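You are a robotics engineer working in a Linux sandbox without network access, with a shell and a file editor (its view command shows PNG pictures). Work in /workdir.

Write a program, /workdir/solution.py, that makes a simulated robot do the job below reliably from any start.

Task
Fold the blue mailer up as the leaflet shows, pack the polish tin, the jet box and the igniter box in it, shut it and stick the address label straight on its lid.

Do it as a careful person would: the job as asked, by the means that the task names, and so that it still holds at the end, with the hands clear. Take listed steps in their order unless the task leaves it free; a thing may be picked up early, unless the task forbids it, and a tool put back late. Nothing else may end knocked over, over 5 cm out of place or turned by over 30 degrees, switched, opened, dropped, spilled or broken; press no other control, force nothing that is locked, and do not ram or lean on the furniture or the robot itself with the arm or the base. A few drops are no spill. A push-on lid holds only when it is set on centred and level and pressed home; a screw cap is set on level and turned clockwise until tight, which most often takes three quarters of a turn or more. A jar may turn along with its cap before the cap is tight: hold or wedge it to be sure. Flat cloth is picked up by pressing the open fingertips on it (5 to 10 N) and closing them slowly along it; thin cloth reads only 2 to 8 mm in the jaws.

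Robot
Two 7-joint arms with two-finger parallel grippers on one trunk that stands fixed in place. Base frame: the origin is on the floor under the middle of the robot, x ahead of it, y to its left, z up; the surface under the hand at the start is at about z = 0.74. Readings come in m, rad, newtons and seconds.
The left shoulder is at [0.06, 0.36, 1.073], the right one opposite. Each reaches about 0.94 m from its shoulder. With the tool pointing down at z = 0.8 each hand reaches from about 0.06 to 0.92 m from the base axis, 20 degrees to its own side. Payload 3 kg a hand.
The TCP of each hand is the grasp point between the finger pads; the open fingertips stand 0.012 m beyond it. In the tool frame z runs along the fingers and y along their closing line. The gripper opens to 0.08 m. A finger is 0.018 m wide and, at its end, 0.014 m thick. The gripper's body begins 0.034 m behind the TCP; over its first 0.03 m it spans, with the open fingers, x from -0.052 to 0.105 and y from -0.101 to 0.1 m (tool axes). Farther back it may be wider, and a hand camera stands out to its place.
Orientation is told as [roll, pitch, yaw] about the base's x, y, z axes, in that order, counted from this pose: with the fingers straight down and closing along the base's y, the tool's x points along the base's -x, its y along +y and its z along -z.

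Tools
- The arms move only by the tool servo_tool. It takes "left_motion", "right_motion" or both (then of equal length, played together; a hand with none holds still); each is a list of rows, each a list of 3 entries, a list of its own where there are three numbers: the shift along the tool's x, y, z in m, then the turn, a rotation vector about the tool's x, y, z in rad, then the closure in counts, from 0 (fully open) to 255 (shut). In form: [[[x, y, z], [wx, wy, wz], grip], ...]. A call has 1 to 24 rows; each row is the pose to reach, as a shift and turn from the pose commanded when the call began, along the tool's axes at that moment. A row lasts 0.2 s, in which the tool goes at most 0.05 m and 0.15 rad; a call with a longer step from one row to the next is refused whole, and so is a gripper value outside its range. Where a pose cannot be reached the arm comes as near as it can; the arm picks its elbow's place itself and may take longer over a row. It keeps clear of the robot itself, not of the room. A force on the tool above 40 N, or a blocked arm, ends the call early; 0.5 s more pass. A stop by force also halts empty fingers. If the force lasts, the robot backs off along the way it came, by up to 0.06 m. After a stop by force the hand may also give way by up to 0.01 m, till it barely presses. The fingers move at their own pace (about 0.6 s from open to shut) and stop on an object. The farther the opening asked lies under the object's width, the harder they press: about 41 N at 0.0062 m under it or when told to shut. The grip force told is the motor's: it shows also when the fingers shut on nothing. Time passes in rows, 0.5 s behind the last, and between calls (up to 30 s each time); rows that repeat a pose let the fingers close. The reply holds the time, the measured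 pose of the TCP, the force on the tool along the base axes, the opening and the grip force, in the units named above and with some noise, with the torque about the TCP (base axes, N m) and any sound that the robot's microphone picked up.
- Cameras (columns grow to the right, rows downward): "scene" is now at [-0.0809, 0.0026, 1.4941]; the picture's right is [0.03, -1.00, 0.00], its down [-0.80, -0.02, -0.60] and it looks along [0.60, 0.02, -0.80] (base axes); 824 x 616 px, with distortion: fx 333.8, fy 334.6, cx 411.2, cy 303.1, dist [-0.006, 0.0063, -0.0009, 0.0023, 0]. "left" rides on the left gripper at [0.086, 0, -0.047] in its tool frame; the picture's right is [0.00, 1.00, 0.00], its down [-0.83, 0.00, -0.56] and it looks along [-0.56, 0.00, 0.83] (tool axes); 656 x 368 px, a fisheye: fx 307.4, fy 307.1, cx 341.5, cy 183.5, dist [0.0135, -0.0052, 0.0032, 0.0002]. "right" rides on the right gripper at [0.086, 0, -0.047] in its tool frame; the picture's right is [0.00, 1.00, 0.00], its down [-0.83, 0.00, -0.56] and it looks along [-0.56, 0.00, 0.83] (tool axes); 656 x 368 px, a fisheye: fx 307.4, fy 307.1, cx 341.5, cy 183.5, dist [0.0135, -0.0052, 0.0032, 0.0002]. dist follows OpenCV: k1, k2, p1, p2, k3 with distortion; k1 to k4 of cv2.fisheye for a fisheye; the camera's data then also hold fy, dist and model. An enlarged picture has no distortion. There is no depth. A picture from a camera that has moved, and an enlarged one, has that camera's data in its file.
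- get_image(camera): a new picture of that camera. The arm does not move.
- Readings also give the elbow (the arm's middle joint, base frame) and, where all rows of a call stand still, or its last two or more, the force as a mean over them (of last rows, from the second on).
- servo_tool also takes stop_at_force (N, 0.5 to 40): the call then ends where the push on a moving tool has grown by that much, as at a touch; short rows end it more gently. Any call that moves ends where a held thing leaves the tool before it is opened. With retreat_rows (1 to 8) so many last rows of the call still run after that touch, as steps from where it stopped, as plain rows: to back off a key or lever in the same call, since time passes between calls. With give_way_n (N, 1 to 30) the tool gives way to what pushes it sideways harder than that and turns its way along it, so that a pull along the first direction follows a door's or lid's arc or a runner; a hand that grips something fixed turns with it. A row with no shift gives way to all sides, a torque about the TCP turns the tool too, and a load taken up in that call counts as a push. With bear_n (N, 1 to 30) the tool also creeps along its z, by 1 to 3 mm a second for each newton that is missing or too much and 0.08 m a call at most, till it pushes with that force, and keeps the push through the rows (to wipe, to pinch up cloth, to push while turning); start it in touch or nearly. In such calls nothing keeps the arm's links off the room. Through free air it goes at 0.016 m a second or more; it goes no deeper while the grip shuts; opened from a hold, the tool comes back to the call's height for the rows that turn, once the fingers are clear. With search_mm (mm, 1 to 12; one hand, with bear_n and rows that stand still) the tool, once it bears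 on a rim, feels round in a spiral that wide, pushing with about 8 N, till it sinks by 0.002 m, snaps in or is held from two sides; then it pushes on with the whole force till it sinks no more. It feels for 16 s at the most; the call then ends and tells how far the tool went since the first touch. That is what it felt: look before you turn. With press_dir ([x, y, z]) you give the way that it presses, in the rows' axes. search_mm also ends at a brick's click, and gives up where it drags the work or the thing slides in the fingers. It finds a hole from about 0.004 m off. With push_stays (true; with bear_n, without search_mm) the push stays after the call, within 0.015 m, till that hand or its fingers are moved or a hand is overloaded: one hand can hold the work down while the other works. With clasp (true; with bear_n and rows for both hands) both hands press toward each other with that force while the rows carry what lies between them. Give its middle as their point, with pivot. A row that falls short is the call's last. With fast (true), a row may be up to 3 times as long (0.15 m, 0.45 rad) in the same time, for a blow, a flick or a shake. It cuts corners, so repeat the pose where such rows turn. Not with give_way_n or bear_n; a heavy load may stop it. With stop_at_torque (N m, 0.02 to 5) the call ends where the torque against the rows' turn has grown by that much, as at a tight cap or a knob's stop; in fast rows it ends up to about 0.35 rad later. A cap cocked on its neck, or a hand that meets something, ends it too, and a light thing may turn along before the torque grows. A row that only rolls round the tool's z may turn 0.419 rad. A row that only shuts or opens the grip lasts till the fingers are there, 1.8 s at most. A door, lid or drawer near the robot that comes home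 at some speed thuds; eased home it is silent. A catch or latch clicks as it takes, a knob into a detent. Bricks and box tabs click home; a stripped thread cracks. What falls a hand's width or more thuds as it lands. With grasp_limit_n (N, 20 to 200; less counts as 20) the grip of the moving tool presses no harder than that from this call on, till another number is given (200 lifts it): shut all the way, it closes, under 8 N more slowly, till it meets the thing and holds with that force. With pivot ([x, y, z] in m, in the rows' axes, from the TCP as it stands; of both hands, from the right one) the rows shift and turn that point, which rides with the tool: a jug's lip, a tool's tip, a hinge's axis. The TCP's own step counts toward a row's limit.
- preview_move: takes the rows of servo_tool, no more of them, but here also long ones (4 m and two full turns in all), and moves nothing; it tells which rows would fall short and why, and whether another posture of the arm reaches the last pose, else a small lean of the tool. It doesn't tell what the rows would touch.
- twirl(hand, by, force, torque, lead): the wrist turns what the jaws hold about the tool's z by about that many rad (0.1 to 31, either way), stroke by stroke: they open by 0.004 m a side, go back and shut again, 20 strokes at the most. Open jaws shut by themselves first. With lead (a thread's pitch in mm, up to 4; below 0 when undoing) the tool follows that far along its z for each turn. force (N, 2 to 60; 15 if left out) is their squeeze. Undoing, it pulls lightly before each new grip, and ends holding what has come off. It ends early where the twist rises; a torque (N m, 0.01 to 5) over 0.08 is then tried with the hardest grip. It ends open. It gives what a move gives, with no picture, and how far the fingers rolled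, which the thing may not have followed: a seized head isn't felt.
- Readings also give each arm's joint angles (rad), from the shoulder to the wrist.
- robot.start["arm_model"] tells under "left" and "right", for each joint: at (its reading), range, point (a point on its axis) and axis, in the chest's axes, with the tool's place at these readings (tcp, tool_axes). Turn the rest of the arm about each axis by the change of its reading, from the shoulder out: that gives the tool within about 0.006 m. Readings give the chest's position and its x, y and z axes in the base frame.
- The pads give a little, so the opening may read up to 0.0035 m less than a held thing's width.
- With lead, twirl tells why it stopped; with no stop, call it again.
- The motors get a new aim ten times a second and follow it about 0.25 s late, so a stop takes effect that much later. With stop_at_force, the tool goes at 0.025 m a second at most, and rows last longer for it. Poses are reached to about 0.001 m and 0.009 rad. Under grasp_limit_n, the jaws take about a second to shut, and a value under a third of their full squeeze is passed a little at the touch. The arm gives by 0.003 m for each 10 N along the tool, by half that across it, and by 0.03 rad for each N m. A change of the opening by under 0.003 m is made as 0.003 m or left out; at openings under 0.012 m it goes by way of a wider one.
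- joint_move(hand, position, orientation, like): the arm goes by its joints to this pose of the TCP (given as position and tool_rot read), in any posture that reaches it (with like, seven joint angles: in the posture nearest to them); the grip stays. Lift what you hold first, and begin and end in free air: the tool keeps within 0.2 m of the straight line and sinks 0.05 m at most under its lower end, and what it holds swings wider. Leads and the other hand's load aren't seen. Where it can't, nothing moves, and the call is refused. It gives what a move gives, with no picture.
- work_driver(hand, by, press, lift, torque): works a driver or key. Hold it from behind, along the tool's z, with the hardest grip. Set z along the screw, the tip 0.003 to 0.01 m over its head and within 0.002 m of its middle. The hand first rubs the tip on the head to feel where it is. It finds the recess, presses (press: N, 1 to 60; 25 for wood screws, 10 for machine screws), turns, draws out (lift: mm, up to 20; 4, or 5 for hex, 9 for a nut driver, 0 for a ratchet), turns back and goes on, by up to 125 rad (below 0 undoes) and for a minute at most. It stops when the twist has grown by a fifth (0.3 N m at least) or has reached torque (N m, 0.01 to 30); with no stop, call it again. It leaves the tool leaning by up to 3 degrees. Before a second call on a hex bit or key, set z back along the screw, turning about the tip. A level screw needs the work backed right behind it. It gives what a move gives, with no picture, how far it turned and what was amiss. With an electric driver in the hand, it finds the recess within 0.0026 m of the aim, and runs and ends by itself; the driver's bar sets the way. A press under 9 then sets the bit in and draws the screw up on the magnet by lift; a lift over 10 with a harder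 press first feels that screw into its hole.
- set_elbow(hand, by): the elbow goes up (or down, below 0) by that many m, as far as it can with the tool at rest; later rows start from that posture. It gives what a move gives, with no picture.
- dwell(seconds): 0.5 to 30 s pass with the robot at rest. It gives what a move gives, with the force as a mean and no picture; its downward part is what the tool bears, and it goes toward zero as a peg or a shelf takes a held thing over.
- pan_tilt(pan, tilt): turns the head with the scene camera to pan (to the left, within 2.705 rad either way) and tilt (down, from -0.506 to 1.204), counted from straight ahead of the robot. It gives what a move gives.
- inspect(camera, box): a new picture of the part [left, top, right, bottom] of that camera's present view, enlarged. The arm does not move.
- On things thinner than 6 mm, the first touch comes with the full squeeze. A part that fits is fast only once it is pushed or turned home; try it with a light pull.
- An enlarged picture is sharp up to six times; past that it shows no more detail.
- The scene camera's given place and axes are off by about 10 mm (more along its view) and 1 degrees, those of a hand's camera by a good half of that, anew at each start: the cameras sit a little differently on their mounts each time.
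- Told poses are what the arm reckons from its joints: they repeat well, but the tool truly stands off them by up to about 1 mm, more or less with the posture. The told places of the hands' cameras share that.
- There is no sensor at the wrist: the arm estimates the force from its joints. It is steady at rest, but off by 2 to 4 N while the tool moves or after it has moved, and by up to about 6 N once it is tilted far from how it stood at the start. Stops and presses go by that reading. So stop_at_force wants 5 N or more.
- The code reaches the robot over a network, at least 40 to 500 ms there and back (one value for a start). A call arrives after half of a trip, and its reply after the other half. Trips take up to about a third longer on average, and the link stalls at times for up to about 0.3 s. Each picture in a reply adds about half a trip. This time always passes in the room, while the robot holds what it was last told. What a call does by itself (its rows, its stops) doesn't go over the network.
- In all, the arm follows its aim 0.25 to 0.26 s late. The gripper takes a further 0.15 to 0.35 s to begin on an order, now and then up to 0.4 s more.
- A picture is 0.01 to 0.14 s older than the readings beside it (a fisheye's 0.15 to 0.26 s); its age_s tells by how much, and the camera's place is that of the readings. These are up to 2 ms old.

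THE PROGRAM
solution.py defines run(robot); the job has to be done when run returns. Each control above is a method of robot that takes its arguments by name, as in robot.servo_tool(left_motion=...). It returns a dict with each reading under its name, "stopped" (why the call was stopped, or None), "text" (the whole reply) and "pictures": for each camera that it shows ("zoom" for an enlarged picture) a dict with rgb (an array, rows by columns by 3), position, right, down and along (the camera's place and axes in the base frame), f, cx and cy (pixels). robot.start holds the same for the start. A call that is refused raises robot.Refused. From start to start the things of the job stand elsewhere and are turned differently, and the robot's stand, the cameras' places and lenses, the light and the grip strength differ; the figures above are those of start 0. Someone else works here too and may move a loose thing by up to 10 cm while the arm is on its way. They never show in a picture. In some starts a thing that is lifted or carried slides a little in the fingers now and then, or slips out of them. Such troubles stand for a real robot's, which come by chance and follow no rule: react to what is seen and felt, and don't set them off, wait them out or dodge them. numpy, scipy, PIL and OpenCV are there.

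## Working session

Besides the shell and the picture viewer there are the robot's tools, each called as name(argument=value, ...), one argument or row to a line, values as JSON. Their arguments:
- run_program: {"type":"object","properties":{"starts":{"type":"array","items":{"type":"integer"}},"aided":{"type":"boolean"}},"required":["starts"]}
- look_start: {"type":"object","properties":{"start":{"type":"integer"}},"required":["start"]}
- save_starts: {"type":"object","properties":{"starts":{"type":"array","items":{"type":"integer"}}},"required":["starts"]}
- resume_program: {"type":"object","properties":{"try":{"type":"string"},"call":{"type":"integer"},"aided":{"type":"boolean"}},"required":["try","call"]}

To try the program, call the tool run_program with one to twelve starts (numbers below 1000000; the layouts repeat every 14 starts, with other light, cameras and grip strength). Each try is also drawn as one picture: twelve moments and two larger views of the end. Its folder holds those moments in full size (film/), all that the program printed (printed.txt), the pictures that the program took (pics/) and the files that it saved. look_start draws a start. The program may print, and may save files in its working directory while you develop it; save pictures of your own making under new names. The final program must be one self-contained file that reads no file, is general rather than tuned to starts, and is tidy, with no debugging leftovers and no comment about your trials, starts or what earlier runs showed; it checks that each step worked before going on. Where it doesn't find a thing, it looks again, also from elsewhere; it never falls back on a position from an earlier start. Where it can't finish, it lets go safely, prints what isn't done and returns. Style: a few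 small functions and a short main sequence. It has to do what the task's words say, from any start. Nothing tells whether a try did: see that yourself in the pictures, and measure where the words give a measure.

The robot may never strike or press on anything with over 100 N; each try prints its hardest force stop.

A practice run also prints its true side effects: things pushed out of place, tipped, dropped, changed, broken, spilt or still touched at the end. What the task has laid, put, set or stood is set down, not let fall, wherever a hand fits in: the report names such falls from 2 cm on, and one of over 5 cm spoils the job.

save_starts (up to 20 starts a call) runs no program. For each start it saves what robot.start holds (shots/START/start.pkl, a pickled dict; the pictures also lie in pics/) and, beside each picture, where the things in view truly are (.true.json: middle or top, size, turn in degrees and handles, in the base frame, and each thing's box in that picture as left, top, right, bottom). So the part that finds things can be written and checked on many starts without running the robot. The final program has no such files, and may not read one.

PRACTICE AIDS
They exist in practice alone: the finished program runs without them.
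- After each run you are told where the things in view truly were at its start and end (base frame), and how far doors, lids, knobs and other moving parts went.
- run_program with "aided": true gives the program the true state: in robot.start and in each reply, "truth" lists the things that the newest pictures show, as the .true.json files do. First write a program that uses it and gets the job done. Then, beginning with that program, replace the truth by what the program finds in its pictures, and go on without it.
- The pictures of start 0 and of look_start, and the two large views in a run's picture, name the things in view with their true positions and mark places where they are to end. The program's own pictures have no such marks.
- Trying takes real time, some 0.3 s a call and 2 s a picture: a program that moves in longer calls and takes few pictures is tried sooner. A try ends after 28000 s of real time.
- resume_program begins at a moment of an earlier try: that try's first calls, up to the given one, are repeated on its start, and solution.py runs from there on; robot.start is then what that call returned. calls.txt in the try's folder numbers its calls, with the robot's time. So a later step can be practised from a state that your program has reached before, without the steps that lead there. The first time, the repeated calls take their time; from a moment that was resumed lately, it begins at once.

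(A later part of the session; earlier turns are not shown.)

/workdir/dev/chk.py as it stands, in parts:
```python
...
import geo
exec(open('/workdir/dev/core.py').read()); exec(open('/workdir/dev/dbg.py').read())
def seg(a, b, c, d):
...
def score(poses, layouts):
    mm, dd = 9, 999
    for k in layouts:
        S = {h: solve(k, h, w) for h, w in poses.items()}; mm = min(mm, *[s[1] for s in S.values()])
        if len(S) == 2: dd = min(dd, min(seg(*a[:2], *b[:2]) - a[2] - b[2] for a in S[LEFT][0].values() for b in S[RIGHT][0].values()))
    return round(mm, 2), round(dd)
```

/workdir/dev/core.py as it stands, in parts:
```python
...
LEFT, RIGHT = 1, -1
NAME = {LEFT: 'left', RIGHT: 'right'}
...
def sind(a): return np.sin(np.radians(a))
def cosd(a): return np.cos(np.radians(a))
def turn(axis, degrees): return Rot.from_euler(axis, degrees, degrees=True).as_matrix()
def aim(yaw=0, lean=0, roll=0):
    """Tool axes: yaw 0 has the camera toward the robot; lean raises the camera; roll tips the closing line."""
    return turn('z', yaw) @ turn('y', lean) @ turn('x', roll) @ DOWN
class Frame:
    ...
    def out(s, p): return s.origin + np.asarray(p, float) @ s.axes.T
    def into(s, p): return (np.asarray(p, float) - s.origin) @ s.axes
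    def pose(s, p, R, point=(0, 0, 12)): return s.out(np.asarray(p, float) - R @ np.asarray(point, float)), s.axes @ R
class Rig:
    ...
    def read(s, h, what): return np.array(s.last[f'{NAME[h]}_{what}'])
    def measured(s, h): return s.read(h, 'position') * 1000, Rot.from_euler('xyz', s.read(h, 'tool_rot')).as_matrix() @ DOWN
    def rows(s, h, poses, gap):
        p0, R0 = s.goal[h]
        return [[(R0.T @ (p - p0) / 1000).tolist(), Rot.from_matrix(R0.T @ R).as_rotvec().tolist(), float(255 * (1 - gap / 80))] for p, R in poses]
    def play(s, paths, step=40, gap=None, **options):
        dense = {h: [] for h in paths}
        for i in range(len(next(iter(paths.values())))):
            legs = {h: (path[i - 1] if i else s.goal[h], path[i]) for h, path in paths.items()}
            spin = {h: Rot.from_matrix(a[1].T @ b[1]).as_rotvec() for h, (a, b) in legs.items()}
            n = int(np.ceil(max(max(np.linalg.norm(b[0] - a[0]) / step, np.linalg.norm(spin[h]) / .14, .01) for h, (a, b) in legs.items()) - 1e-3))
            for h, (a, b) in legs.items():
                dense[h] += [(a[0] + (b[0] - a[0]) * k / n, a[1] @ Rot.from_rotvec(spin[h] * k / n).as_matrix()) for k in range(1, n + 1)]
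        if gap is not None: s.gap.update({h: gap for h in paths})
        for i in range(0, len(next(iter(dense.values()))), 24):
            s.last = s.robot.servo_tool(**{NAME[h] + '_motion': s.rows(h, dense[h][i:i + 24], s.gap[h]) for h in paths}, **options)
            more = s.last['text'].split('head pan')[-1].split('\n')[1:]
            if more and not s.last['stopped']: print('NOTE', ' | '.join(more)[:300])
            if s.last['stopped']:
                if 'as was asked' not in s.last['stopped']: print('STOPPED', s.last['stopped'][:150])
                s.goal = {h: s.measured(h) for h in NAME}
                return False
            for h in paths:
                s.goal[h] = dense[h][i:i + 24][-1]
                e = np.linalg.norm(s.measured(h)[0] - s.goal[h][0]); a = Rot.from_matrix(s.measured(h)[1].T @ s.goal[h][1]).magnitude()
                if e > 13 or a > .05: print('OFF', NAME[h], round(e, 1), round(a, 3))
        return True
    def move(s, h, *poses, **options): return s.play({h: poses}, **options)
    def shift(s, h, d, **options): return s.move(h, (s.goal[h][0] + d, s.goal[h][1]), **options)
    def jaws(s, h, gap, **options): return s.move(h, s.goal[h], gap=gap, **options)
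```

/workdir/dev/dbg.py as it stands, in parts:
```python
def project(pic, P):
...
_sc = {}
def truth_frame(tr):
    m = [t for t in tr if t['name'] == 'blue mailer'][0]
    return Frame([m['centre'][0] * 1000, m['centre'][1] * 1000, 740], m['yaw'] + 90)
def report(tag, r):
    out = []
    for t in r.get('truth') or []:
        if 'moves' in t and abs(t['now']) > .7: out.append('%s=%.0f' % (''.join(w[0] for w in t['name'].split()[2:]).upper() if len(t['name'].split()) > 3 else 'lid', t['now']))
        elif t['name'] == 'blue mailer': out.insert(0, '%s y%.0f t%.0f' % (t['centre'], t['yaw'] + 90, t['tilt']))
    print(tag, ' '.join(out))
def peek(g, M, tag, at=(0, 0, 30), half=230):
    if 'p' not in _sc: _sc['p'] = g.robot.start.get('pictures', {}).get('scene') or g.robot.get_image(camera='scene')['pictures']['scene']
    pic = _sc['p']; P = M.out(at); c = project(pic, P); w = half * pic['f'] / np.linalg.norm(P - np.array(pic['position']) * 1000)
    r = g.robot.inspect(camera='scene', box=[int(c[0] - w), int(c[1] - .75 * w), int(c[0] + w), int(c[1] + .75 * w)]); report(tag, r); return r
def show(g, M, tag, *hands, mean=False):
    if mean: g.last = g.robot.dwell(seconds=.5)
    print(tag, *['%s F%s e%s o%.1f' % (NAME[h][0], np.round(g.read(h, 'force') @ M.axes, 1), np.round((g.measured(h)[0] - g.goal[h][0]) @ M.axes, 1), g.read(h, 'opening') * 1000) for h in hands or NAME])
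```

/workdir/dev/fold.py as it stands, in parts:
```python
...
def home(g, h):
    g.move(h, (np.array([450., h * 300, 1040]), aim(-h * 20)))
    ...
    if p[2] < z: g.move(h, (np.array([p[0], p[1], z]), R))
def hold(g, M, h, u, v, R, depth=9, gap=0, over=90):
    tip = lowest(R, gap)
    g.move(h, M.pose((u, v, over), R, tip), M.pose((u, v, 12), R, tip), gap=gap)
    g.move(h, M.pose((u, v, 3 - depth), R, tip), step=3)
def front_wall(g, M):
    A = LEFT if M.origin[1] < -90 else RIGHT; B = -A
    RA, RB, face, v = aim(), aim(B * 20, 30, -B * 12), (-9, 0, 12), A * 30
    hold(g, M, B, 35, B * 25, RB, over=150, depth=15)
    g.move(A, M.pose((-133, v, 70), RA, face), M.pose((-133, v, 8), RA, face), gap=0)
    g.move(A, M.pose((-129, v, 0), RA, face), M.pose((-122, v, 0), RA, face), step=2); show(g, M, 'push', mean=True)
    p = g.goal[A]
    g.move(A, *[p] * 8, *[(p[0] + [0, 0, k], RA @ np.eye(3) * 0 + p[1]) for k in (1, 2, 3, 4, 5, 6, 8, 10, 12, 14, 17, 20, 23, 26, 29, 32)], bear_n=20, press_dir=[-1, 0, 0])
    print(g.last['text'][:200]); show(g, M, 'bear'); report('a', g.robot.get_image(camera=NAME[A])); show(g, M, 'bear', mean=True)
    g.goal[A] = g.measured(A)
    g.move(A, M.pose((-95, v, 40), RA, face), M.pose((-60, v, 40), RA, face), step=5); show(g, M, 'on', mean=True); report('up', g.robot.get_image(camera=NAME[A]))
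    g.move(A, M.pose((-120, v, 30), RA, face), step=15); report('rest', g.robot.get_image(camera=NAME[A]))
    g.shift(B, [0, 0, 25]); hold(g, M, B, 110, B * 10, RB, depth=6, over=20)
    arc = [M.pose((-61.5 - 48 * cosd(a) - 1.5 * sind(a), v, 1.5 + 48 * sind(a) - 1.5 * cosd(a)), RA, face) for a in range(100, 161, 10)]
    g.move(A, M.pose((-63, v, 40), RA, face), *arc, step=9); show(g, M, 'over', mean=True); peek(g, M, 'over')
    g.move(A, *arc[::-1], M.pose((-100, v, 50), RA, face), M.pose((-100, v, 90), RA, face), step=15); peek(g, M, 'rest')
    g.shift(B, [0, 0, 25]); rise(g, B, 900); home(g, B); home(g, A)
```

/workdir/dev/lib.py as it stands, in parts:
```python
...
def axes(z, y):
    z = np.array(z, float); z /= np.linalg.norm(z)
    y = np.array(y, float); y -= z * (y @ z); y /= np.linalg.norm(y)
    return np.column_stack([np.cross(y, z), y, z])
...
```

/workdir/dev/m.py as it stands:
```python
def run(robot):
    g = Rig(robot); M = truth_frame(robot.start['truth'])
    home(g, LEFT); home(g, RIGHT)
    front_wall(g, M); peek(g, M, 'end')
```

run_program(
  starts=[0],
  aided=true,
)

```text
start 0: the program ran to its end; ended at 53 s after 29 calls; force stops 1, the hardest at 41 N; side effects: none; picture: runs/025_start0/film.png
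truly, at the start (base frame, m): blue mailer middle [0.424, 0.026, 0.741], turned -85.0 degrees; polish tin middle [0.383, 0.353, 0.757], turned -48.0 degrees; blue mailer inside top [0.428, 0.027, 0.743], turned -85.0 degrees; jet box middle [0.42, 0.427, 0.757], turned 4.0 degrees; igniter box middle [0.484, 0.385, 0.757], turned -91.0 degrees; address label middle [0.516, -0.352, 0.815], turned -70.0 degrees; spares board middle [0.492, 0.386, 0.744], turned -87.0 degrees; blue mailer back wall middle [0.517, 0.034, 0.741], turned to -0.0 degrees (shut 90.0, open 0.0); blue mailer right back ear middle [0.526, -0.088, 0.741], turned to 0.0 degrees (shut 90.0, open 0.0); blue mailer right outer wall middle [0.435, -0.103, 0.741], turned to 0.0 degrees (shut 90.0, open 0.0); blue mailer right wall top middle [0.438, -0.138, 0.741], turned to 0.0 degrees (shut 90.0, open 0.0); blue mailer right lid wing middle [0.618, -0.069, 0.741], turned to 0.0 degrees (shut 90.0, open 0.0); blue mailer lid middle [0.608, 0.041, 0.741], turned to -0.0 degrees (shut 90.0, open 0.0); blue mailer right inner wall middle [0.44, -0.172, 0.741], turned to 0.0 degrees (shut 90.0, open 0.0); blue mailer front wall middle [0.332, 0.019, 0.741], turned to 0.0 degrees (shut 90.0, open 0.0); blue mailer right front ear middle [0.343, -0.103, 0.741], turned to -0.0 degrees (shut 90.0, open 0.0)
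truly, at the end (base frame, m): blue mailer middle [0.455, 0.032, 0.741], turned -82.0 degrees; polish tin middle [0.383, 0.353, 0.757], turned -48.0 degrees; blue mailer inside top [0.459, 0.032, 0.743], turned -82.0 degrees; jet box middle [0.42, 0.427, 0.757], turned 4.0 degrees; igniter box middle [0.484, 0.385, 0.757], turned -91.0 degrees; address label middle [0.516, -0.352, 0.815], turned -70.0 degrees; label feeder middle [0.549, -0.34, 0.777], turned -70.0 degrees; blue mailer left inner wall middle [0.427, 0.229, 0.742], turned to 0.0 degrees (shut 90.0, open 0.0); spares board middle [0.492, 0.386, 0.744], turned -87.0 degrees; blue mailer left wall top middle [0.431, 0.195, 0.742], turned to 0.0 degrees (shut 90.0, open 0.0); blue mailer left outer wall middle [0.436, 0.16, 0.742], turned to 0.1 degrees (shut 90.0, open 0.0); blue mailer right inner wall middle [0.483, -0.165, 0.742], turned to 0.0 degrees (shut 90.0, open 0.0); blue mailer left back ear middle [0.528, 0.166, 0.742], turned to 0.0 degrees (shut 90.0, open 0.0); blue mailer right wall top middle [0.478, -0.131, 0.742], turned to 0.0 degrees (shut 90.0, open 0.0); blue mailer left front ear middle [0.347, 0.14, 0.742], turned to 0.0 degrees (shut 90.0, open 0.0); blue mailer right outer wall middle [0.473, -0.097, 0.742], turned to 0.0 degrees (shut 90.0, open 0.0)
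truly, parts that move: blue mailer back wall turns from 90 (shut) to 0 (open) degrees: -0 at the start, -0 to -0 on the way, -0 at the end; blue mailer right back ear turns from 90 (shut) to 0 (open) degrees: 0 at the start, 0 to 0 on the way, 0 at the end; blue mailer right outer wall turns from 90 (shut) to 0 (open) degrees: 0 at the start, 0 to 0.1 on the way, 0 at the end; blue mailer right wall top turns from 90 (shut) to 0 (open) degrees: 0 at the start, 0 to 0 on the way, 0 at the end; blue mailer right lid wing turns from 90 (shut) to 0 (open) degrees: 0 at the start, 0 to 0 on the way, 0 at the end; blue mailer lid turns from 90 (shut) to 0 (open) degrees: -0 at the start, -0 to -0 on the way, 0 at the end; blue mailer right inner wall turns from 90 (shut) to 0 (open) degrees: 0 at the start, 0 to 0 on the way, 0 at the end; blue mailer front wall turns from 90 (shut) to 0 (open) degrees: 0 at the start, 0 to 1 on the way, 1 at the end
STOPPED stopped in row 12 (left hand): the force on the tool passed its limit at 41 N (the readings are from after the stop); the commanded pose is now the me
NOTE stops so far: 1, the hardest at 41 N
NOTE stops so far: 1, the hardest at 41 N
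push l F[-2.  -1.1  5.1] e[ 0.2 -0.7  0.3] o0.0 r F[-0.7 -1.2  1.7] e[-0.6 -0.5  0.7] o0.0
NOTE stops so far: 1, the hardest at 41 N
OFF right 79.6 0.0
t: 26.5
left_position: [0.4625, 0.0445, 0.7592]
left_tool_rot: [-0.203, 0.522, 0.438]
left_force: [1.9, 0.2, 5.0]
left_moment: [0.27, -0.1, -0.3]
left_opening: 0.0
left_grip_force: 0.1
left_joint angl
bear l F[1.9 0.  5. ] e[ 1.5 -0.2  0.6] o0.0 r F[-0.4 -0.5 -0.8] e[79.6 -1.   1.5] o0.0
a [0.455, 0.032, 0.741] y8 t0 FW=1
bear l F[ 1.8 -0.1  5. ] e[ 1.5 -0.2  0.6] o0.0 r F[-0.3 -0.5 -0.8] e[79.5 -1.1  1.3] o0.0
NOTE stops so far: 1, the hardest at 41 N
on l F[ 1.6 -0.2  5.1] e[ 1.4 -0.3  0.6] o0.0 r F[-0.3  1.   0.5] e[-0.8  0.9 -0.1] o0.0
up [0.455, 0.032, 0.741] y8 t0 FW=1
NOTE stops so far: 1, the hardest at 41 N
rest [0.455, 0.032, 0.741] y8 t0 FW=1
NOTE stops so far: 1, the hardest at 41 N
NOTE stops so far: 1, the hardest at 41 N
NOTE stops so far: 1, the hardest at 41 N
NOTE stops so far: 1, the hardest at 41 N
over l F[-4.7  1.9 13.5] e[ 0.9 -0.6  4. ] o0.3 r F[-0.2  0.6  1.2] e[-0.4  0.1  0.2] o0.0
over [0.455, 0.032, 0.742] y8 t0 FW=1
NOTE stops so far: 1, the hardest at 41 N
rest [0.455, 0.032, 0.742] y8 t0 FW=1
NOTE stops so far: 1, the hardest at 41 N
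NOTE stops so far: 1, the hardest at 41 N
NOTE stops so far: 1, the hardest at 41 N
NOTE stops so far: 1, the hardest at 41 N
end [0.455, 0.032, 0.741] y8 t0
```

```bash
cd /workdir; python3 - <<'E'
s=open('dev/core.py').read()
s=s.replace("more = s.last['text'].split('head pan')[-1].split('\\n')[1:]","more = [m for m in s.last['text'].split('head pan')[-1].split('\\n')[1:] if 'stops so far' not in m]")
s=s.replace("if e > 13 or a > .05:","if 'bear_n' in options: s.goal[h] = s.measured(h)\n                elif e > 13 or a > .05:")
s+='''    def bear(s, h, force, way, rises=(0,) * 8, **options):
        p, R = s.goal[h]
        return s.move(h, *[(p + [0, 0, z], R) for z in rises], bear_n=force, press_dir=(R.T @ way).tolist(), **options)
    def let_off(s, h, d):
        s.shift(h, d); s.goal[h] = s.measured(h)
'''
open('dev/core.py','w').write(s)
s=open('dev/fold.py').read()
s=s.replace("depth=9, gap=0","force=20, gap=0").replace("    g.move(h, M.pose((u, v, 3 - depth), R, tip), step=3)","    g.move(h, M.pose((u, v, 3), R, tip), step=3)\n    g.bear(h, force, [0, 0, -1], push_stays=True); show(g, M, 'hold', h)")
s=s.replace("depth=15","force=30").replace("depth=6","force=15").replace("g.shift(B, [0, 0, 25])","g.let_off(B, [0, 0, 30])")
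a=s.index("    p = g.goal[A]"); b=s.index("    g.move(A, M.pose((-95")
s=s[:a]+"""    g.bear(A, 20, M.axes[:, 0], (0,) * 8 + (1, 2, 3, 4, 5, 6, 8, 10, 12, 14, 17, 20, 23, 26, 29, 32))
    show(g, M, 'bear'); report('a', g.robot.get_image(camera=NAME[A])); show(g, M, 'bear', mean=True); print(M.into(g.goal[A][0]))
"""+s[b:]
open('dev/fold.py','w').write(s)
E
./mk dev/fold.py dev/m.py
```

```text
(no output)
```

run_program(
  starts=[0],
  aided=true,
)

```text
start 0: the program ran to its end; ended at 48 s after 30 calls; force stops 1, the hardest at 40 N; side effects: none; picture: runs/026_start0/film.png
truly, at the start (base frame, m): blue mailer middle [0.424, 0.026, 0.741], turned -85.0 degrees; polish tin middle [0.383, 0.353, 0.757], turned -48.0 degrees; blue mailer inside top [0.428, 0.027, 0.743], turned -85.0 degrees; jet box middle [0.42, 0.427, 0.757], turned 4.0 degrees; igniter box middle [0.484, 0.385, 0.757], turned -91.0 degrees; address label middle [0.516, -0.352, 0.815], turned -70.0 degrees; spares board middle [0.492, 0.386, 0.744], turned -87.0 degrees; blue mailer back wall middle [0.517, 0.034, 0.741], turned to -0.0 degrees (shut 90.0, open 0.0); blue mailer right back ear middle [0.526, -0.088, 0.741], turned to 0.0 degrees (shut 90.0, open 0.0); blue mailer right outer wall middle [0.435, -0.103, 0.741], turned to 0.0 degrees (shut 90.0, open 0.0); blue mailer right wall top middle [0.438, -0.138, 0.741], turned to 0.0 degrees (shut 90.0, open 0.0); blue mailer right lid wing middle [0.618, -0.069, 0.741], turned to 0.0 degrees (shut 90.0, open 0.0); blue mailer lid middle [0.608, 0.041, 0.741], turned to -0.0 degrees (shut 90.0, open 0.0); blue mailer right inner wall middle [0.44, -0.172, 0.741], turned to 0.0 degrees (shut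 90.0, open 0.0); blue mailer front wall middle [0.332, 0.019, 0.741], turned to 0.0 degrees (shut 90.0, open 0.0); blue mailer right front ear middle [0.343, -0.103, 0.741], turned to -0.0 degrees (shut 90.0, open 0.0)
truly, at the end (base frame, m): blue mailer middle [0.428, 0.027, 0.742], turned -84.0 degrees; polish tin middle [0.383, 0.353, 0.757], turned -48.0 degrees; blue mailer inside top [0.432, 0.027, 0.743], turned -84.0 degrees; jet box middle [0.42, 0.427, 0.757], turned 4.0 degrees; igniter box middle [0.484, 0.385, 0.757], turned -91.0 degrees; address label middle [0.516, -0.352, 0.815], turned -70.0 degrees; label feeder middle [0.549, -0.34, 0.777], turned -70.0 degrees; blue mailer left inner wall middle [0.408, 0.225, 0.742], turned to -0.0 degrees (shut 90.0, open 0.0); spares board middle [0.492, 0.386, 0.744], turned -87.0 degrees; blue mailer left wall top middle [0.411, 0.191, 0.742], turned to -0.0 degrees (shut 90.0, open 0.0); blue mailer right inner wall middle [0.447, -0.171, 0.742], turned to -0.0 degrees (shut 90.0, open 0.0); blue mailer left outer wall middle [0.415, 0.156, 0.742], turned to 0.1 degrees (shut 90.0, open 0.0); blue mailer left back ear middle [0.507, 0.158, 0.742], turned to 0.2 degrees (shut 90.0, open 0.0); blue mailer right wall top middle [0.444, -0.137, 0.742], turned to 0.0 degrees (shut 90.0, open 0.0); blue mailer right outer wall middle [0.44, -0.103, 0.742], turned to 0.1 degrees (shut 90.0, open 0.0); blue mailer left front ear middle [0.324, 0.14, 0.742], turned to 0.0 degrees (shut 90.0, open 0.0)
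truly, parts that move: blue mailer back wall turns from 90 (shut) to 0 (open) degrees: -0 at the start, -0 to -0 on the way, -0 at the end; blue mailer right back ear turns from 90 (shut) to 0 (open) degrees: 0 at the start, 0 to 0 on the way, 0 at the end; blue mailer right outer wall turns from 90 (shut) to 0 (open) degrees: 0 at the start, 0 to 0.2 on the way, 0.1 at the end; blue mailer right wall top turns from 90 (shut) to 0 (open) degrees: 0 at the start, 0 to 0 on the way, 0 at the end; blue mailer right lid wing turns from 90 (shut) to 0 (open) degrees: 0 at the start, 0 to 0.1 on the way, 0.1 at the end; blue mailer lid turns from 90 (shut) to 0 (open) degrees: -0 at the start, -0 to -0 on the way, 0 at the end; blue mailer right inner wall turns from 90 (shut) to 0 (open) degrees: 0 at the start, 0 to 0 on the way, -0 at the end; blue mailer front wall turns from 90 (shut) to 0 (open) degrees: 0 at the start, 0 to 0.3 on the way, 0.3 at the end
hold l F[-8.4  2.3 29.8] e[0. 0. 0.] o0.0
push l F[-7.4  2.2 29.1] e[ 0.3 -0.1  0. ] o0.0 r F[-5.6 -1.   5.3] e[-1.4  0.   0.2] o0.0
STOPPED stopped in row 3 (left hand): the force on the tool passed its limit at 40 N (the readings are from after the stop); the commanded pose is now the mea
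bear l F[-1.8 -0.9  4.7] e[0. 0. 0.] o0.0 r F[-0.5  0.8  0.5] e[0. 0. 0.] o0.0
a [0.427, 0.027, 0.741] y5 t0
bear l F[-1.  -0.2  5.4] e[-0.1  0.2 -0.6] o0.0 r F[-1.   0.4 -0.2] e[-0.   0.9  0. ] o0.0
[-130.33789634  -31.46001871   12.4       ]
on l F[-0.9 -0.3  5.2] e[ 0.   0.1 -0.6] o0.0 r F[-1.1 -0.7  0.6] e[-0.7  1.1  0.1] o0.0
up [0.428, 0.027, 0.741] y6 t0
rest [0.428, 0.027, 0.741] y6 t0
hold l F[-5.7  0.3 13.6] e[0. 0. 0.] o0.3
over l F[-6.2  0.5 15.6] e[ 0.1 -0.1 -0.1] o0.3 r F[1.3 0.7 2.2] e[-0.1  0.9 -0. ] o0.0
over [0.428, 0.027, 0.742] y6 t0
rest [0.428, 0.027, 0.742] y6 t0
end [0.428, 0.027, 0.742] y6 t0
```

```bash
cd /workdir
python3 - <<'E'
s=open('dev/fold.py').read()
a=s.index("def front_wall")
s=s[:a]+'''def lift_back(g, M, h, hinge, top, tag=0):
    """Catch the far edge of a lid wing with a fingertip and swing it up about the crease at u = hinge."""
    R, face, r = aim(-90 * h), (0, -14 * h, 12), 225.4 - hinge
    def at(a):
        pen = np.interp(a, (25, 50), (5, 0)); lag = np.interp(a, (30, 70), (0, 20))
        return M.pose((hinge + (r - pen) * cosd(a), h * (135 - .3 * pen), (r - pen) * sind(a) - lag), R, face)
    g.move(h, M.pose((232, h * 137, 120), R, face), M.pose((232, h * 137, 9), R, face), gap=0)
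    g.move(h, M.pose((230, h * 137, 0), R, face), at(0), step=2); show(g, M, 'caught', mean=True)
    g.move(h, *[at(a) for a in (.5, 1, 2, 3, 4.5, 6)]); show(g, M, 6, h, mean=True); peek(g, M, 6, (60, 0, 30))
    g.move(h, *[at(a) for a in range(9, top + 1, 3)]); show(g, M, top, mean=True); peek(g, M, top, (60, 0, 30))
    return at
def crease_front(g, M):
    hold(g, M, RIGHT, -85, -20, aim(0, -10), force=22, over=150)
    at = lift_back(g, M, LEFT, -61.5, 48)
    g.move(LEFT, *[at(a) for a in range(45, 29, -5)]); g.move(LEFT, (at(20)[0] + M.axes @ [5, 30, 0], at(0)[1]), step=10)
    g.shift(LEFT, [0, 60, 100]); peek(g, M, 'off', (60, 0, 30))
    g.shift(RIGHT, [0, 0, 25], step=2.5); g.let_off(RIGHT, [0, 0, 60]); peek(g, M, 'rest')
'''+s[a:]
open('dev/fold.py','w').write(s)
E
cat > dev/m.py <<'E'
def run(robot):
    g = Rig(robot); M = truth_frame(robot.start['truth'])
    home(g, LEFT); home(g, RIGHT)
    crease_front(g, M)
E
./mk dev/fold.py dev/m.py
cat > /tmp/t.py <<'E'
exec(open('/workdir/dev/chk.py').read())
exec(open('/workdir/dev/fold.py').read())
R=aim(-90); print(R@[0,-14,12])
for k in range(14): print(k, score({LEFT:((232,137,0),R,(0,-14,12))},(k,))[0], score({RIGHT:((-85,-20,3),aim(0,-10)), LEFT:((130,135,190),R)},(k,)), score({RIGHT:((-85,-20,3),aim(0,10))},(k,))[0])
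E
python3 /tmp/t.py
```

```text
[-1.40000000e+01 -3.10862447e-15 -1.20000000e+01]
0 0.99 (np.float64(0.49), 162) 0.63
1 0.45 (np.float64(0.41), 163) 0.57
2 0.7 (np.float64(0.45), 160) 0.58
3 0.78 (np.float64(0.43), 162) 0.57
4 0.64 (np.float64(0.77), 154) 1.05
5 0.91 (np.float64(0.54), 156) 0.64
6 0.52 (np.float64(0.75), 157) 0.97
7 0.91 (np.float64(0.53), 159) 0.66
8 0.86 (-1, 162) 0.13
9 0.61 (np.float64(0.68), 157) 0.84
10 0.99 (np.float64(0.64), 156) 0.76
11 0.73 (np.float64(0.5), 163) 0.68
12 0.98 (np.float64(0.66), 156) 0.78
13 0.44 (np.float64(0.78), 156) 1.01
```

```bash
cd /workdir; sed -i 's/aim(0, -10), force=22/aim(), force=22/' dev/fold.py; ./mk dev/fold.py dev/m.py
```

```text
(no output)
```

run_program(
  starts=[0],
  aided=true,
)

```text
start 0: the program ran to its end; ended at 33 s after 21 calls; force stops 0; side effects: none; picture: runs/027_start0/film.png
truly, at the start (base frame, m): blue mailer middle [0.424, 0.026, 0.741], turned -85.0 degrees; polish tin middle [0.383, 0.353, 0.757], turned -48.0 degrees; blue mailer inside top [0.428, 0.027, 0.743], turned -85.0 degrees; jet box middle [0.42, 0.427, 0.757], turned 4.0 degrees; igniter box middle [0.484, 0.385, 0.757], turned -91.0 degrees; address label middle [0.516, -0.352, 0.815], turned -70.0 degrees; spares board middle [0.492, 0.386, 0.744], turned -87.0 degrees; blue mailer back wall middle [0.517, 0.034, 0.741], turned to -0.0 degrees (shut 90.0, open 0.0); blue mailer right back ear middle [0.526, -0.088, 0.741], turned to 0.0 degrees (shut 90.0, open 0.0); blue mailer right outer wall middle [0.435, -0.103, 0.741], turned to 0.0 degrees (shut 90.0, open 0.0); blue mailer right wall top middle [0.438, -0.138, 0.741], turned to 0.0 degrees (shut 90.0, open 0.0);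 blue mailer right lid wing middle [0.618, -0.069, 0.741], turned to 0.0 degrees (shut 90.0, open 0.0); blue mailer lid middle [0.608, 0.041, 0.741], turned to -0.0 degrees (shut 90.0, open 0.0); blue mailer right inner wall middle [0.44, -0.172, 0.741], turned to 0.0 degrees (shut 90.0, open 0.0); blue mailer front wall middle [0.332, 0.019, 0.741], turned to 0.0 degrees (shut 90.0, open 0.0); blue mailer right front ear middle [0.343, -0.103, 0.741], turned to -0.0 degrees (shut 90.0, open 0.0)
truly, at the end (base frame, m): blue mailer middle [0.425, 0.026, 0.742], turned -85.0 degrees; polish tin middle [0.383, 0.353, 0.757], turned -48.0 degrees; blue mailer inside top [0.429, 0.026, 0.744], turned -85.0 degrees; jet box middle [0.42, 0.427, 0.757], turned 4.0 degrees; igniter box middle [0.484, 0.385, 0.757], turned -91.0 degrees; address label middle [0.516, -0.352, 0.815], turned -70.0 degrees; blue mailer front wall middle [0.332, 0.018, 0.742], turned to 2.2 degrees (shut 90.0, open 0.0); blue mailer right front ear middle [0.343, -0.103, 0.742], turned to 0.1 degrees (shut 90.0, open 0.0); blue mailer right outer wall middle [0.435, -0.104, 0.742], turned to 0.2 degrees (shut 90.0, open 0.0); blue mailer left front ear middle [0.324, 0.141, 0.742], turned to 0.0 degrees (shut 90.0, open 0.0); blue mailer right wall top middle [0.438, -0.138, 0.742], turned to -0.0 degrees (shut 90.0, open 0.0); blue mailer left outer wall middle [0.414, 0.155, 0.742], turned to 0.2 degrees (shut 90.0, open 0.0); blue mailer back wall middle [0.518, 0.033, 0.743], turned to -0.6 degrees (shut 90.0, open 0.0); blue mailer right inner wall middle [0.441, -0.173, 0.743], turned to -0.0 degrees (shut 90.0, open 0.0); blue mailer left wall top middle [0.412, 0.19, 0.742], turned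 to -0.0 degrees (shut 90.0, open 0.0); blue mailer right back ear middle [0.526, -0.089, 0.743], turned to -0.2 degrees (shut 90.0, open 0.0)
truly, parts that move: blue mailer back wall turns from 90 (shut) to 0 (open) degrees: -0 at the start, -0.8 to -0 on the way, -0.6 at the end; blue mailer right back ear turns from 90 (shut) to 0 (open) degrees: 0 at the start, -0.2 to 0 on the way, -0.2 at the end; blue mailer right outer wall turns from 90 (shut) to 0 (open) degrees: 0 at the start, 0 to 0.2 on the way, 0.2 at the end; blue mailer right wall top turns from 90 (shut) to 0 (open) degrees: 0 at the start, 0 to 0 on the way, -0 at the end; blue mailer right lid wing turns from 90 (shut) to 0 (open) degrees: 0 at the start, 0 to 0 on the way, 0 at the end; blue mailer lid turns from 90 (shut) to 0 (open) degrees: -0 at the start, -0 to 4.1 on the way, 4.1 at the end; blue mailer right inner wall turns from 90 (shut) to 0 (open) degrees: 0 at the start, 0 to 0 on the way, -0 at the end; blue mailer front wall turns from 90 (shut) to 0 (open) degrees: 0 at the start, 0 to 2.2 on the way, 2.2 at the end
hold r F[-5.1 -6.3 23.1] e[0. 0. 0.] o0.0
caught l F[7.8 3.1 0.7] e[2.6 1.7 0.6] o0.0 r F[-5.  -6.2 23. ] e[0.  0.1 0. ] o0.0
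6 l F[6.2 2.7 0.1] e[1.3 1.6 0.7] o0.0
6 [0.424, 0.026, 0.743] y5 t1 FW=1 LLW=4 lid=4
48 l F[-0.  -0.5  0. ] e[-0.4 -0.4 -0.1] o0.0 r F[-4.5 -5.5 22.5] e[0.2 0.2 0. ] o0.0
48 [0.425, 0.026, 0.743] y5 t1 FW=1 BW=-1
off [0.425, 0.026, 0.743] y5 t1 FW=1 BW=-1
rest [0.425, 0.026, 0.742] y5 t1 FW=2
```

```bash
cd /workdir; ./mont 027 'pics/*zoom.png' 2 700 0 2
```

```text
runs/027_start0 2 (1400, 520)
```

View /workdir/a.png

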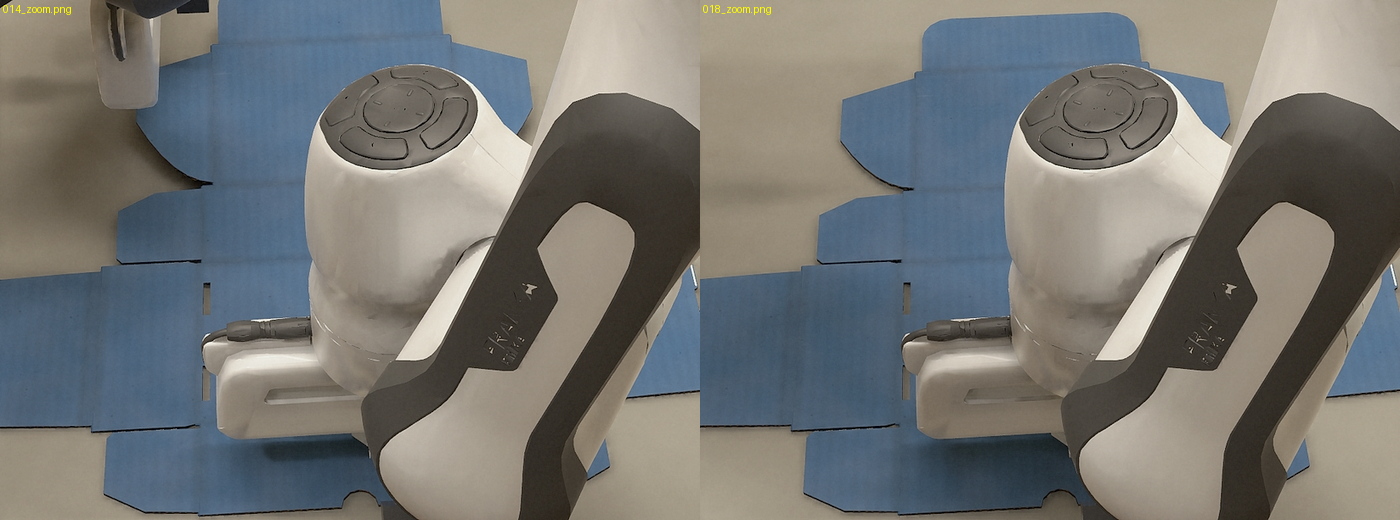

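```bash
cd /workdir; head -12 runs/027_start0/calls.txt | tr '\n' ';'; cat >> dev/dbg.py <<'E'
def angles(g, M, tag, spots=((0, 0, 30), (180, 60, 40))):
    if 'p' not in _sc: _sc['p'] = g.robot.start.get('pictures', {}).get('scene') or g.robot.get_image(camera='scene')['pictures']['scene']
    T = {}
    for at in spots:
        c = project(_sc['p'], M.out(at)); r = g.robot.inspect(camera='scene', box=[int(c[0] - 48), int(c[1] - 36), int(c[0] + 48), int(c[1] + 36)])
        T.update({t['name']: t for t in r['truth']})
    short = lambda n: ''.join(w[0] for w in n.split()[2:]).upper() if len(n.split()) > 3 else 'lid'
    m = T.get('blue mailer')
    print(tag, '%s y%.0f t%.0f' % (M.into(np.array(m['centre']) * 1000).round(), m['yaw'] + 90 - M.yaw, m['tilt']) if m else '', *['%s=%.1f' % (short(n), t['now']) for n, t in sorted(T.items()) if 'moves' in t and abs(t['now']) > .5])
    return T
E
cat > dev/m.py <<'E'
def run(robot):
    g = Rig(robot); M = Frame([424, 26, 740], 5); h = LEFT; hinge = -61.5
    R, face, r = aim(-90 * h), (0, -14 * h, 12), 225.4 - hinge
    def at(a):
        pen = np.interp(a, (3, 12, 25), (5, 3, 2))
        return M.pose((hinge + (r - pen) * cosd(a), h * (135 - .3 * pen), (r - pen) * sind(a)), R, face)
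    g.move(h, M.pose((230, h * 137, 0), R, face), at(0), step=2)
    for a in (1.5, 3, 5, 7, 10, 14, 20):
        g.move(h, at(a), step=2); show(g, M, a, h, mean=True); angles(g, M, a)
E
./mk dev/m.py
```

```text
1 1.6 s servo_tool;2 3.7 s servo_tool;3 6.9 s servo_tool;4 8.1 s servo_tool;5 10.2 s servo_tool;6 13.2 s servo_tool;7 16.0 s servo_tool;8 17.0 s dwell;9 18.8 s servo_tool;10 19.8 s dwell;11 19.9 s inspect;12 23.3 s servo_tool;
```

resume_program(
  try="027_start0",
  call=6,
  aided=true,
)

```text
start 0: the program ran to its end; ended at 39 s after 30 calls; force stops 0; side effects: kit box front is still touched; picture: runs/028_start0/film.png
truly, at the start (base frame, m): blue mailer middle [0.424, 0.026, 0.741], turned -85.0 degrees; polish tin middle [0.383, 0.353, 0.757], turned -48.0 degrees; blue mailer inside top [0.428, 0.027, 0.743], turned -85.0 degrees; jet box middle [0.42, 0.427, 0.757], turned 4.0 degrees; igniter box middle [0.484, 0.385, 0.757], turned -91.0 degrees; address label middle [0.516, -0.352, 0.815], turned -70.0 degrees; spares board middle [0.492, 0.386, 0.744], turned -87.0 degrees; blue mailer back wall middle [0.517, 0.034, 0.741], turned to -0.0 degrees (shut 90.0, open 0.0); blue mailer right back ear middle [0.526, -0.088, 0.741], turned to 0.0 degrees (shut 90.0, open 0.0); blue mailer right outer wall middle [0.435, -0.103, 0.741], turned to 0.0 degrees (shut 90.0, open 0.0); blue mailer right wall top middle [0.438, -0.138, 0.741], turned to 0.0 degrees (shut 90.0, open 0.0); blue mailer right lid wing middle [0.618, -0.069, 0.741], turned to 0.0 degrees (shut 90.0, open 0.0); blue mailer lid middle [0.608, 0.041, 0.741], turned to -0.0 degrees (shut 90.0, open 0.0); blue mailer right inner wall middle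 [0.44, -0.172, 0.741], turned to 0.0 degrees (shut 90.0, open 0.0); blue mailer front wall middle [0.332, 0.019, 0.741], turned to 0.0 degrees (shut 90.0, open 0.0); blue mailer right front ear middle [0.343, -0.103, 0.741], turned to -0.0 degrees (shut 90.0, open 0.0)
truly, at the end (base frame, m): blue mailer middle [0.425, 0.027, 0.742], turned -85.0 degrees; polish tin middle [0.383, 0.353, 0.757], turned -48.0 degrees; blue mailer inside top [0.429, 0.027, 0.743], turned -85.0 degrees; jet box middle [0.42, 0.427, 0.757], turned 4.0 degrees; igniter box middle [0.484, 0.385, 0.757], turned -91.0 degrees; address label middle [0.516, -0.352, 0.815], turned -70.0 degrees; blue mailer front wall middle [0.332, 0.019, 0.741], turned to 0.1 degrees (shut 90.0, open 0.0); blue mailer right front ear middle [0.343, -0.103, 0.742], turned to 0.0 degrees (shut 90.0, open 0.0); blue mailer left lid wing middle [0.601, 0.152, 0.742], turned to 0.4 degrees (shut 90.0, open 0.0); blue mailer right outer wall middle [0.435, -0.103, 0.742], turned to 0.4 degrees (shut 90.0, open 0.0); blue mailer left front ear middle [0.323, 0.141, 0.742], turned to 0.0 degrees (shut 90.0, open 0.0); blue mailer left back ear middle [0.506, 0.156, 0.742], turned to -0.0 degrees (shut 90.0, open 0.0); blue mailer right wall top middle [0.438, -0.138, 0.742], turned to -0.0 degrees (shut 90.0, open 0.0); blue mailer left outer wall middle [0.414, 0.156, 0.742], turned to 0.3 degrees (shut 90.0, open 0.0); blue mailer lid middle [0.608, 0.042, 0.742], turned to 0.2 degrees (shut 90.0, open 0.0); blue mailer back wall middle [0.517, 0.034, 0.742], turned to -0.2 degrees (shut 90.0, open 0.0)
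truly, parts that move: blue mailer back wall turns from 90 (shut) to 0 (open) degrees: -0 at the start, -0.2 to -0 on the way, -0.2 at the end; blue mailer right back ear turns from 90 (shut) to 0 (open) degrees: 0 at the start, 0 to 0 on the way, -0 at the end; blue mailer right outer wall turns from 90 (shut) to 0 (open) degrees: 0 at the start, 0 to 1 on the way, 0.4 at the end; blue mailer right wall top turns from 90 (shut) to 0 (open) degrees: 0 at the start, 0 to 0 on the way, -0 at the end; blue mailer right lid wing turns from 90 (shut) to 0 (open) degrees: 0 at the start, 0 to 0 on the way, 0 at the end; blue mailer lid turns from 90 (shut) to 0 (open) degrees: -0 at the start, -0 to 4.6 on the way, 0.2 at the end; blue mailer right inner wall turns from 90 (shut) to 0 (open) degrees: 0 at the start, 0 to 0 on the way, -0 at the end; blue mailer front wall turns from 90 (shut) to 0 (open) degrees: 0 at the start, 0 to 7.6 on the way, 0.1 at the end
1.5 l F[ 6.6  1.1 -0.6] e[2.4 2.1 1.6] o0.0
1.5 [0. 0. 2.] y0 t0 LLW=1.0 lid=1.3
3 l F[ 4.5  1.3 -0.3] e[1.6 1.9 1.2] o0.0
3 [0. 1. 2.] y0 t1 FW=0.6 LLW=2.0 lid=2.4
5 l F[ 4.1  2.1 -1.1] e[1.2 1.8 1. ] o0.0
5 [0. 1. 3.] y0 t2 FW=1.8 LLW=2.9 lid=2.6
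7 l F[2.6 1.2 0.2] e[1.2 1.8 1.4] o0.0
7 [0. 1. 5.] y0 t3 FW=3.1 LLW=3.9 lid=3.1
10 l F[ 2.5  1.1 -1.4] e[0.6 1.6 0.8] o0.0
10 [0. 1. 7.] y0 t5 FW=5.2 LLW=5.0 lid=3.6 ROW=0.6
14 l F[ 2.2  1.5 -1. ] e[-0.2  1.   0.3] o0.0
14 [ 0.  1. 10.] y0 t8 FW=7.6 LLW=6.5 LOW=0.9 lid=4.6 ROW=1.0
20 l F[ 0.6 -0.4 -0.5] e[-0.3  0.6  0.4] o0.0
20 [1. 1. 2.] y0 t0
```

```bash
cd /workdir
python3 - <<'E'
s=open('dev/core.py').read()
s=s.replace('''    def rows(s, h, poses, gap):
        p0, R0 = s.goal[h]
        return [[(R0.T @ (p - p0) / 1000).tolist(), Rot.from_matrix(R0.T @ R).as_rotvec().tolist(), float(255 * (1 - gap / 80))] for p, R in poses]''','''    def rows(s, h, poses):
        p0, R0 = s.goal[h]
        return [[(R0.T @ (p - p0) / 1000).tolist(), Rot.from_matrix(R0.T @ R).as_rotvec().tolist(), float(255 * (1 - gap / 80))] for p, R, gap in poses]''')
s=s.replace("""        dense = {h: [] for h in paths}
""","""        dense = {h: [] for h in paths}
        if gap is not None: s.gap.update({h: gap for h in paths})
""")
s=s.replace("""                dense[h] += [(a[0] + (b[0] - a[0]) * k / n, a[1] @ Rot.from_rotvec(spin[h] * k / n).as_matrix()) for k in range(1, n + 1)]
        if gap is not None: s.gap.update({h: gap for h in paths})
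""","""                if len(b) > 2: s.gap[h] = b[2]
                dense[h] += [(a[0] + (b[0] - a[0]) * k / n, a[1] @ Rot.from_rotvec(spin[h] * k / n).as_matrix(), s.gap[h]) for k in range(1, n + 1)]
""")
s=s.replace("dense[h][i:i + 24], s.gap[h])","dense[h][i:i + 24])").replace("s.goal[h] = dense[h][i:i + 24][-1]","s.goal[h] = dense[h][i:i + 24][-1][:2]")
open('dev/core.py','w').write(s)
E
cat > dev/m.py <<'E'
def run(robot):
    g = Rig(robot); M = truth_frame(robot.start['truth']); h = LEFT; v = 45
    R = aim(-90 * h); heel = (0, 54 * h, 12)
    at = lambda u, roll, z=3: M.pose((u, v, z), turn('y', roll) @ R, heel)
    g.move(h, at(-32, 0, 150), at(-32, 0, 12)); g.move(h, at(-32, 0, 3), step=3)
    rows = [(*at(-32, 0), 80)] * 6 + [(*at(-32, 0), 73)] * 3 + [(*at(-30, 0), 73), (*at(-28, 0), 73)] + [(*at(-28, r), gap) for r, gap in ((1.5, 73), (3, 73), (4.5, 73), (6, 69), (7.5, 69), (9, 69), (11, 69), (14, 69), (17, 65), (20, 65), (24, 65), (28, 65), (32, 65))]
    g.move(h, *rows, bear_n=25, press_dir=[0, 0, 1]); show(g, M, 'rolled', h); print(M.into(g.goal[h][0]))
    report('a', robot.get_image(camera='left')); peek(g, M, 'a', (-60, 0, 30), 150)
    g.jaws(h, 80); g.shift(h, [0, 0, 80]); angles(g, M, 'rest', [(-60, 0, 0)])
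E
./mk dev/m.py
```

```text
(no output)
```

run_program(
  starts=[0],
  aided=true,
)

```text
start 0: the program ran to its end; ended at 10 s after 8 calls; force stops 1, the hardest at 40 N; side effects: none; picture: runs/029_start0/film.png
truly, at the start (base frame, m): blue mailer middle [0.424, 0.026, 0.741], turned -85.0 degrees; polish tin middle [0.383, 0.353, 0.757], turned -48.0 degrees; blue mailer inside top [0.428, 0.027, 0.743], turned -85.0 degrees; jet box middle [0.42, 0.427, 0.757], turned 4.0 degrees; igniter box middle [0.484, 0.385, 0.757], turned -91.0 degrees; address label middle [0.516, -0.352, 0.815], turned -70.0 degrees; spares board middle [0.492, 0.386, 0.744], turned -87.0 degrees; blue mailer back wall middle [0.517, 0.034, 0.741], turned to -0.0 degrees (shut 90.0, open 0.0); blue mailer right back ear middle [0.526, -0.088, 0.741], turned to 0.0 degrees (shut 90.0, open 0.0); blue mailer right outer wall middle [0.435, -0.103, 0.741], turned to 0.0 degrees (shut 90.0, open 0.0); blue mailer right wall top middle [0.438, -0.138, 0.741], turned to 0.0 degrees (shut 90.0, open 0.0); blue mailer right lid wing middle [0.618, -0.069, 0.741], turned to 0.0 degrees (shut 90.0, open 0.0); blue mailer lid middle [0.608, 0.041, 0.741], turned to -0.0 degrees (shut 90.0, open 0.0); blue mailer right inner wall middle [0.44, -0.172, 0.741], turned to 0.0 degrees (shut 90.0, open 0.0); blue mailer front wall middle [0.332, 0.019, 0.741], turned to 0.0 degrees (shut 90.0, open 0.0); blue mailer right front ear middle [0.343, -0.103, 0.741], turned to -0.0 degrees (shut 90.0, open 0.0)
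truly, at the end (base frame, m): blue mailer middle [0.428, 0.026, 0.742], turned -85.0 degrees; polish tin middle [0.383, 0.353, 0.757], turned -48.0 degrees; blue mailer inside top [0.432, 0.026, 0.743], turned -85.0 degrees; jet box middle [0.42, 0.427, 0.757], turned 4.0 degrees; igniter box middle [0.484, 0.385, 0.757], turned -91.0 degrees; address label middle [0.516, -0.352, 0.815], turned -70.0 degrees; blue mailer front wall middle [0.336, 0.019, 0.742], turned to 0.2 degrees (shut 90.0, open 0.0); blue mailer left front ear middle [0.327, 0.141, 0.742], turned to 0.1 degrees (shut 90.0, open 0.0); blue mailer left outer wall middle [0.418, 0.155, 0.742], turned to 0.2 degrees (shut 90.0, open 0.0); blue mailer left wall top middle [0.415, 0.19, 0.742], turned to 0.0 degrees (shut 90.0, open 0.0); blue mailer right front ear middle [0.346, -0.103, 0.742], turned to 0.1 degrees (shut 90.0, open 0.0); blue mailer left inner wall middle [0.413, 0.224, 0.742], turned to 0.0 degrees (shut 90.0, open 0.0); blue mailer back wall middle [0.521, 0.033, 0.742], turned to -0.0 degrees (shut 90.0, open 0.0); blue mailer right outer wall middle [0.438, -0.104, 0.742], turned to 0.1 degrees (shut 90.0, open 0.0); blue mailer left back ear middle [0.51, 0.155, 0.742], turned to 0.1 degrees (shut 90.0, open 0.0); blue mailer right wall top middle [0.441, -0.138, 0.742], turned to -0.0 degrees (shut 90.0, open 0.0)
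truly, parts that move: blue mailer back wall turns from 90 (shut) to 0 (open) degrees: -0 at the start, -0 to -0 on the way, -0 at the end; blue mailer right back ear turns from 90 (shut) to 0 (open) degrees: 0 at the start, 0 to 0 on the way, 0 at the end; blue mailer right outer wall turns from 90 (shut) to 0 (open) degrees: 0 at the start, 0 to 0.2 on the way, 0.1 at the end; blue mailer right wall top turns from 90 (shut) to 0 (open) degrees: 0 at the start, 0 to 0 on the way, -0 at the end; blue mailer right lid wing turns from 90 (shut) to 0 (open) degrees: 0 at the start, 0 to 0 on the way, 0 at the end; blue mailer lid turns from 90 (shut) to 0 (open) degrees: -0 at the start, -0 to -0 on the way, -0 at the end; blue mailer right inner wall turns from 90 (shut) to 0 (open) degrees: 0 at the start, 0 to 0 on the way, 0 at the end; blue mailer front wall turns from 90 (shut) to 0 (open) degrees: 0 at the start, 0 to 0.2 on the way, 0.2 at the end
STOPPED stopped in row 12 (left hand): the force on the tool passed its limit at 40 N (the readings are from after the stop); the commanded pose is now the me
rolled l F[ 0.5 -0.4  0.7] e[0. 0. 0.] o72.5
[-84.32332033  44.71943256  14.3       ]
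a [0.428, 0.026, 0.741] y4 t0
a [0.428, 0.026, 0.741] y5 t0
rest [ 4. -0.  2.] y0 t0
```

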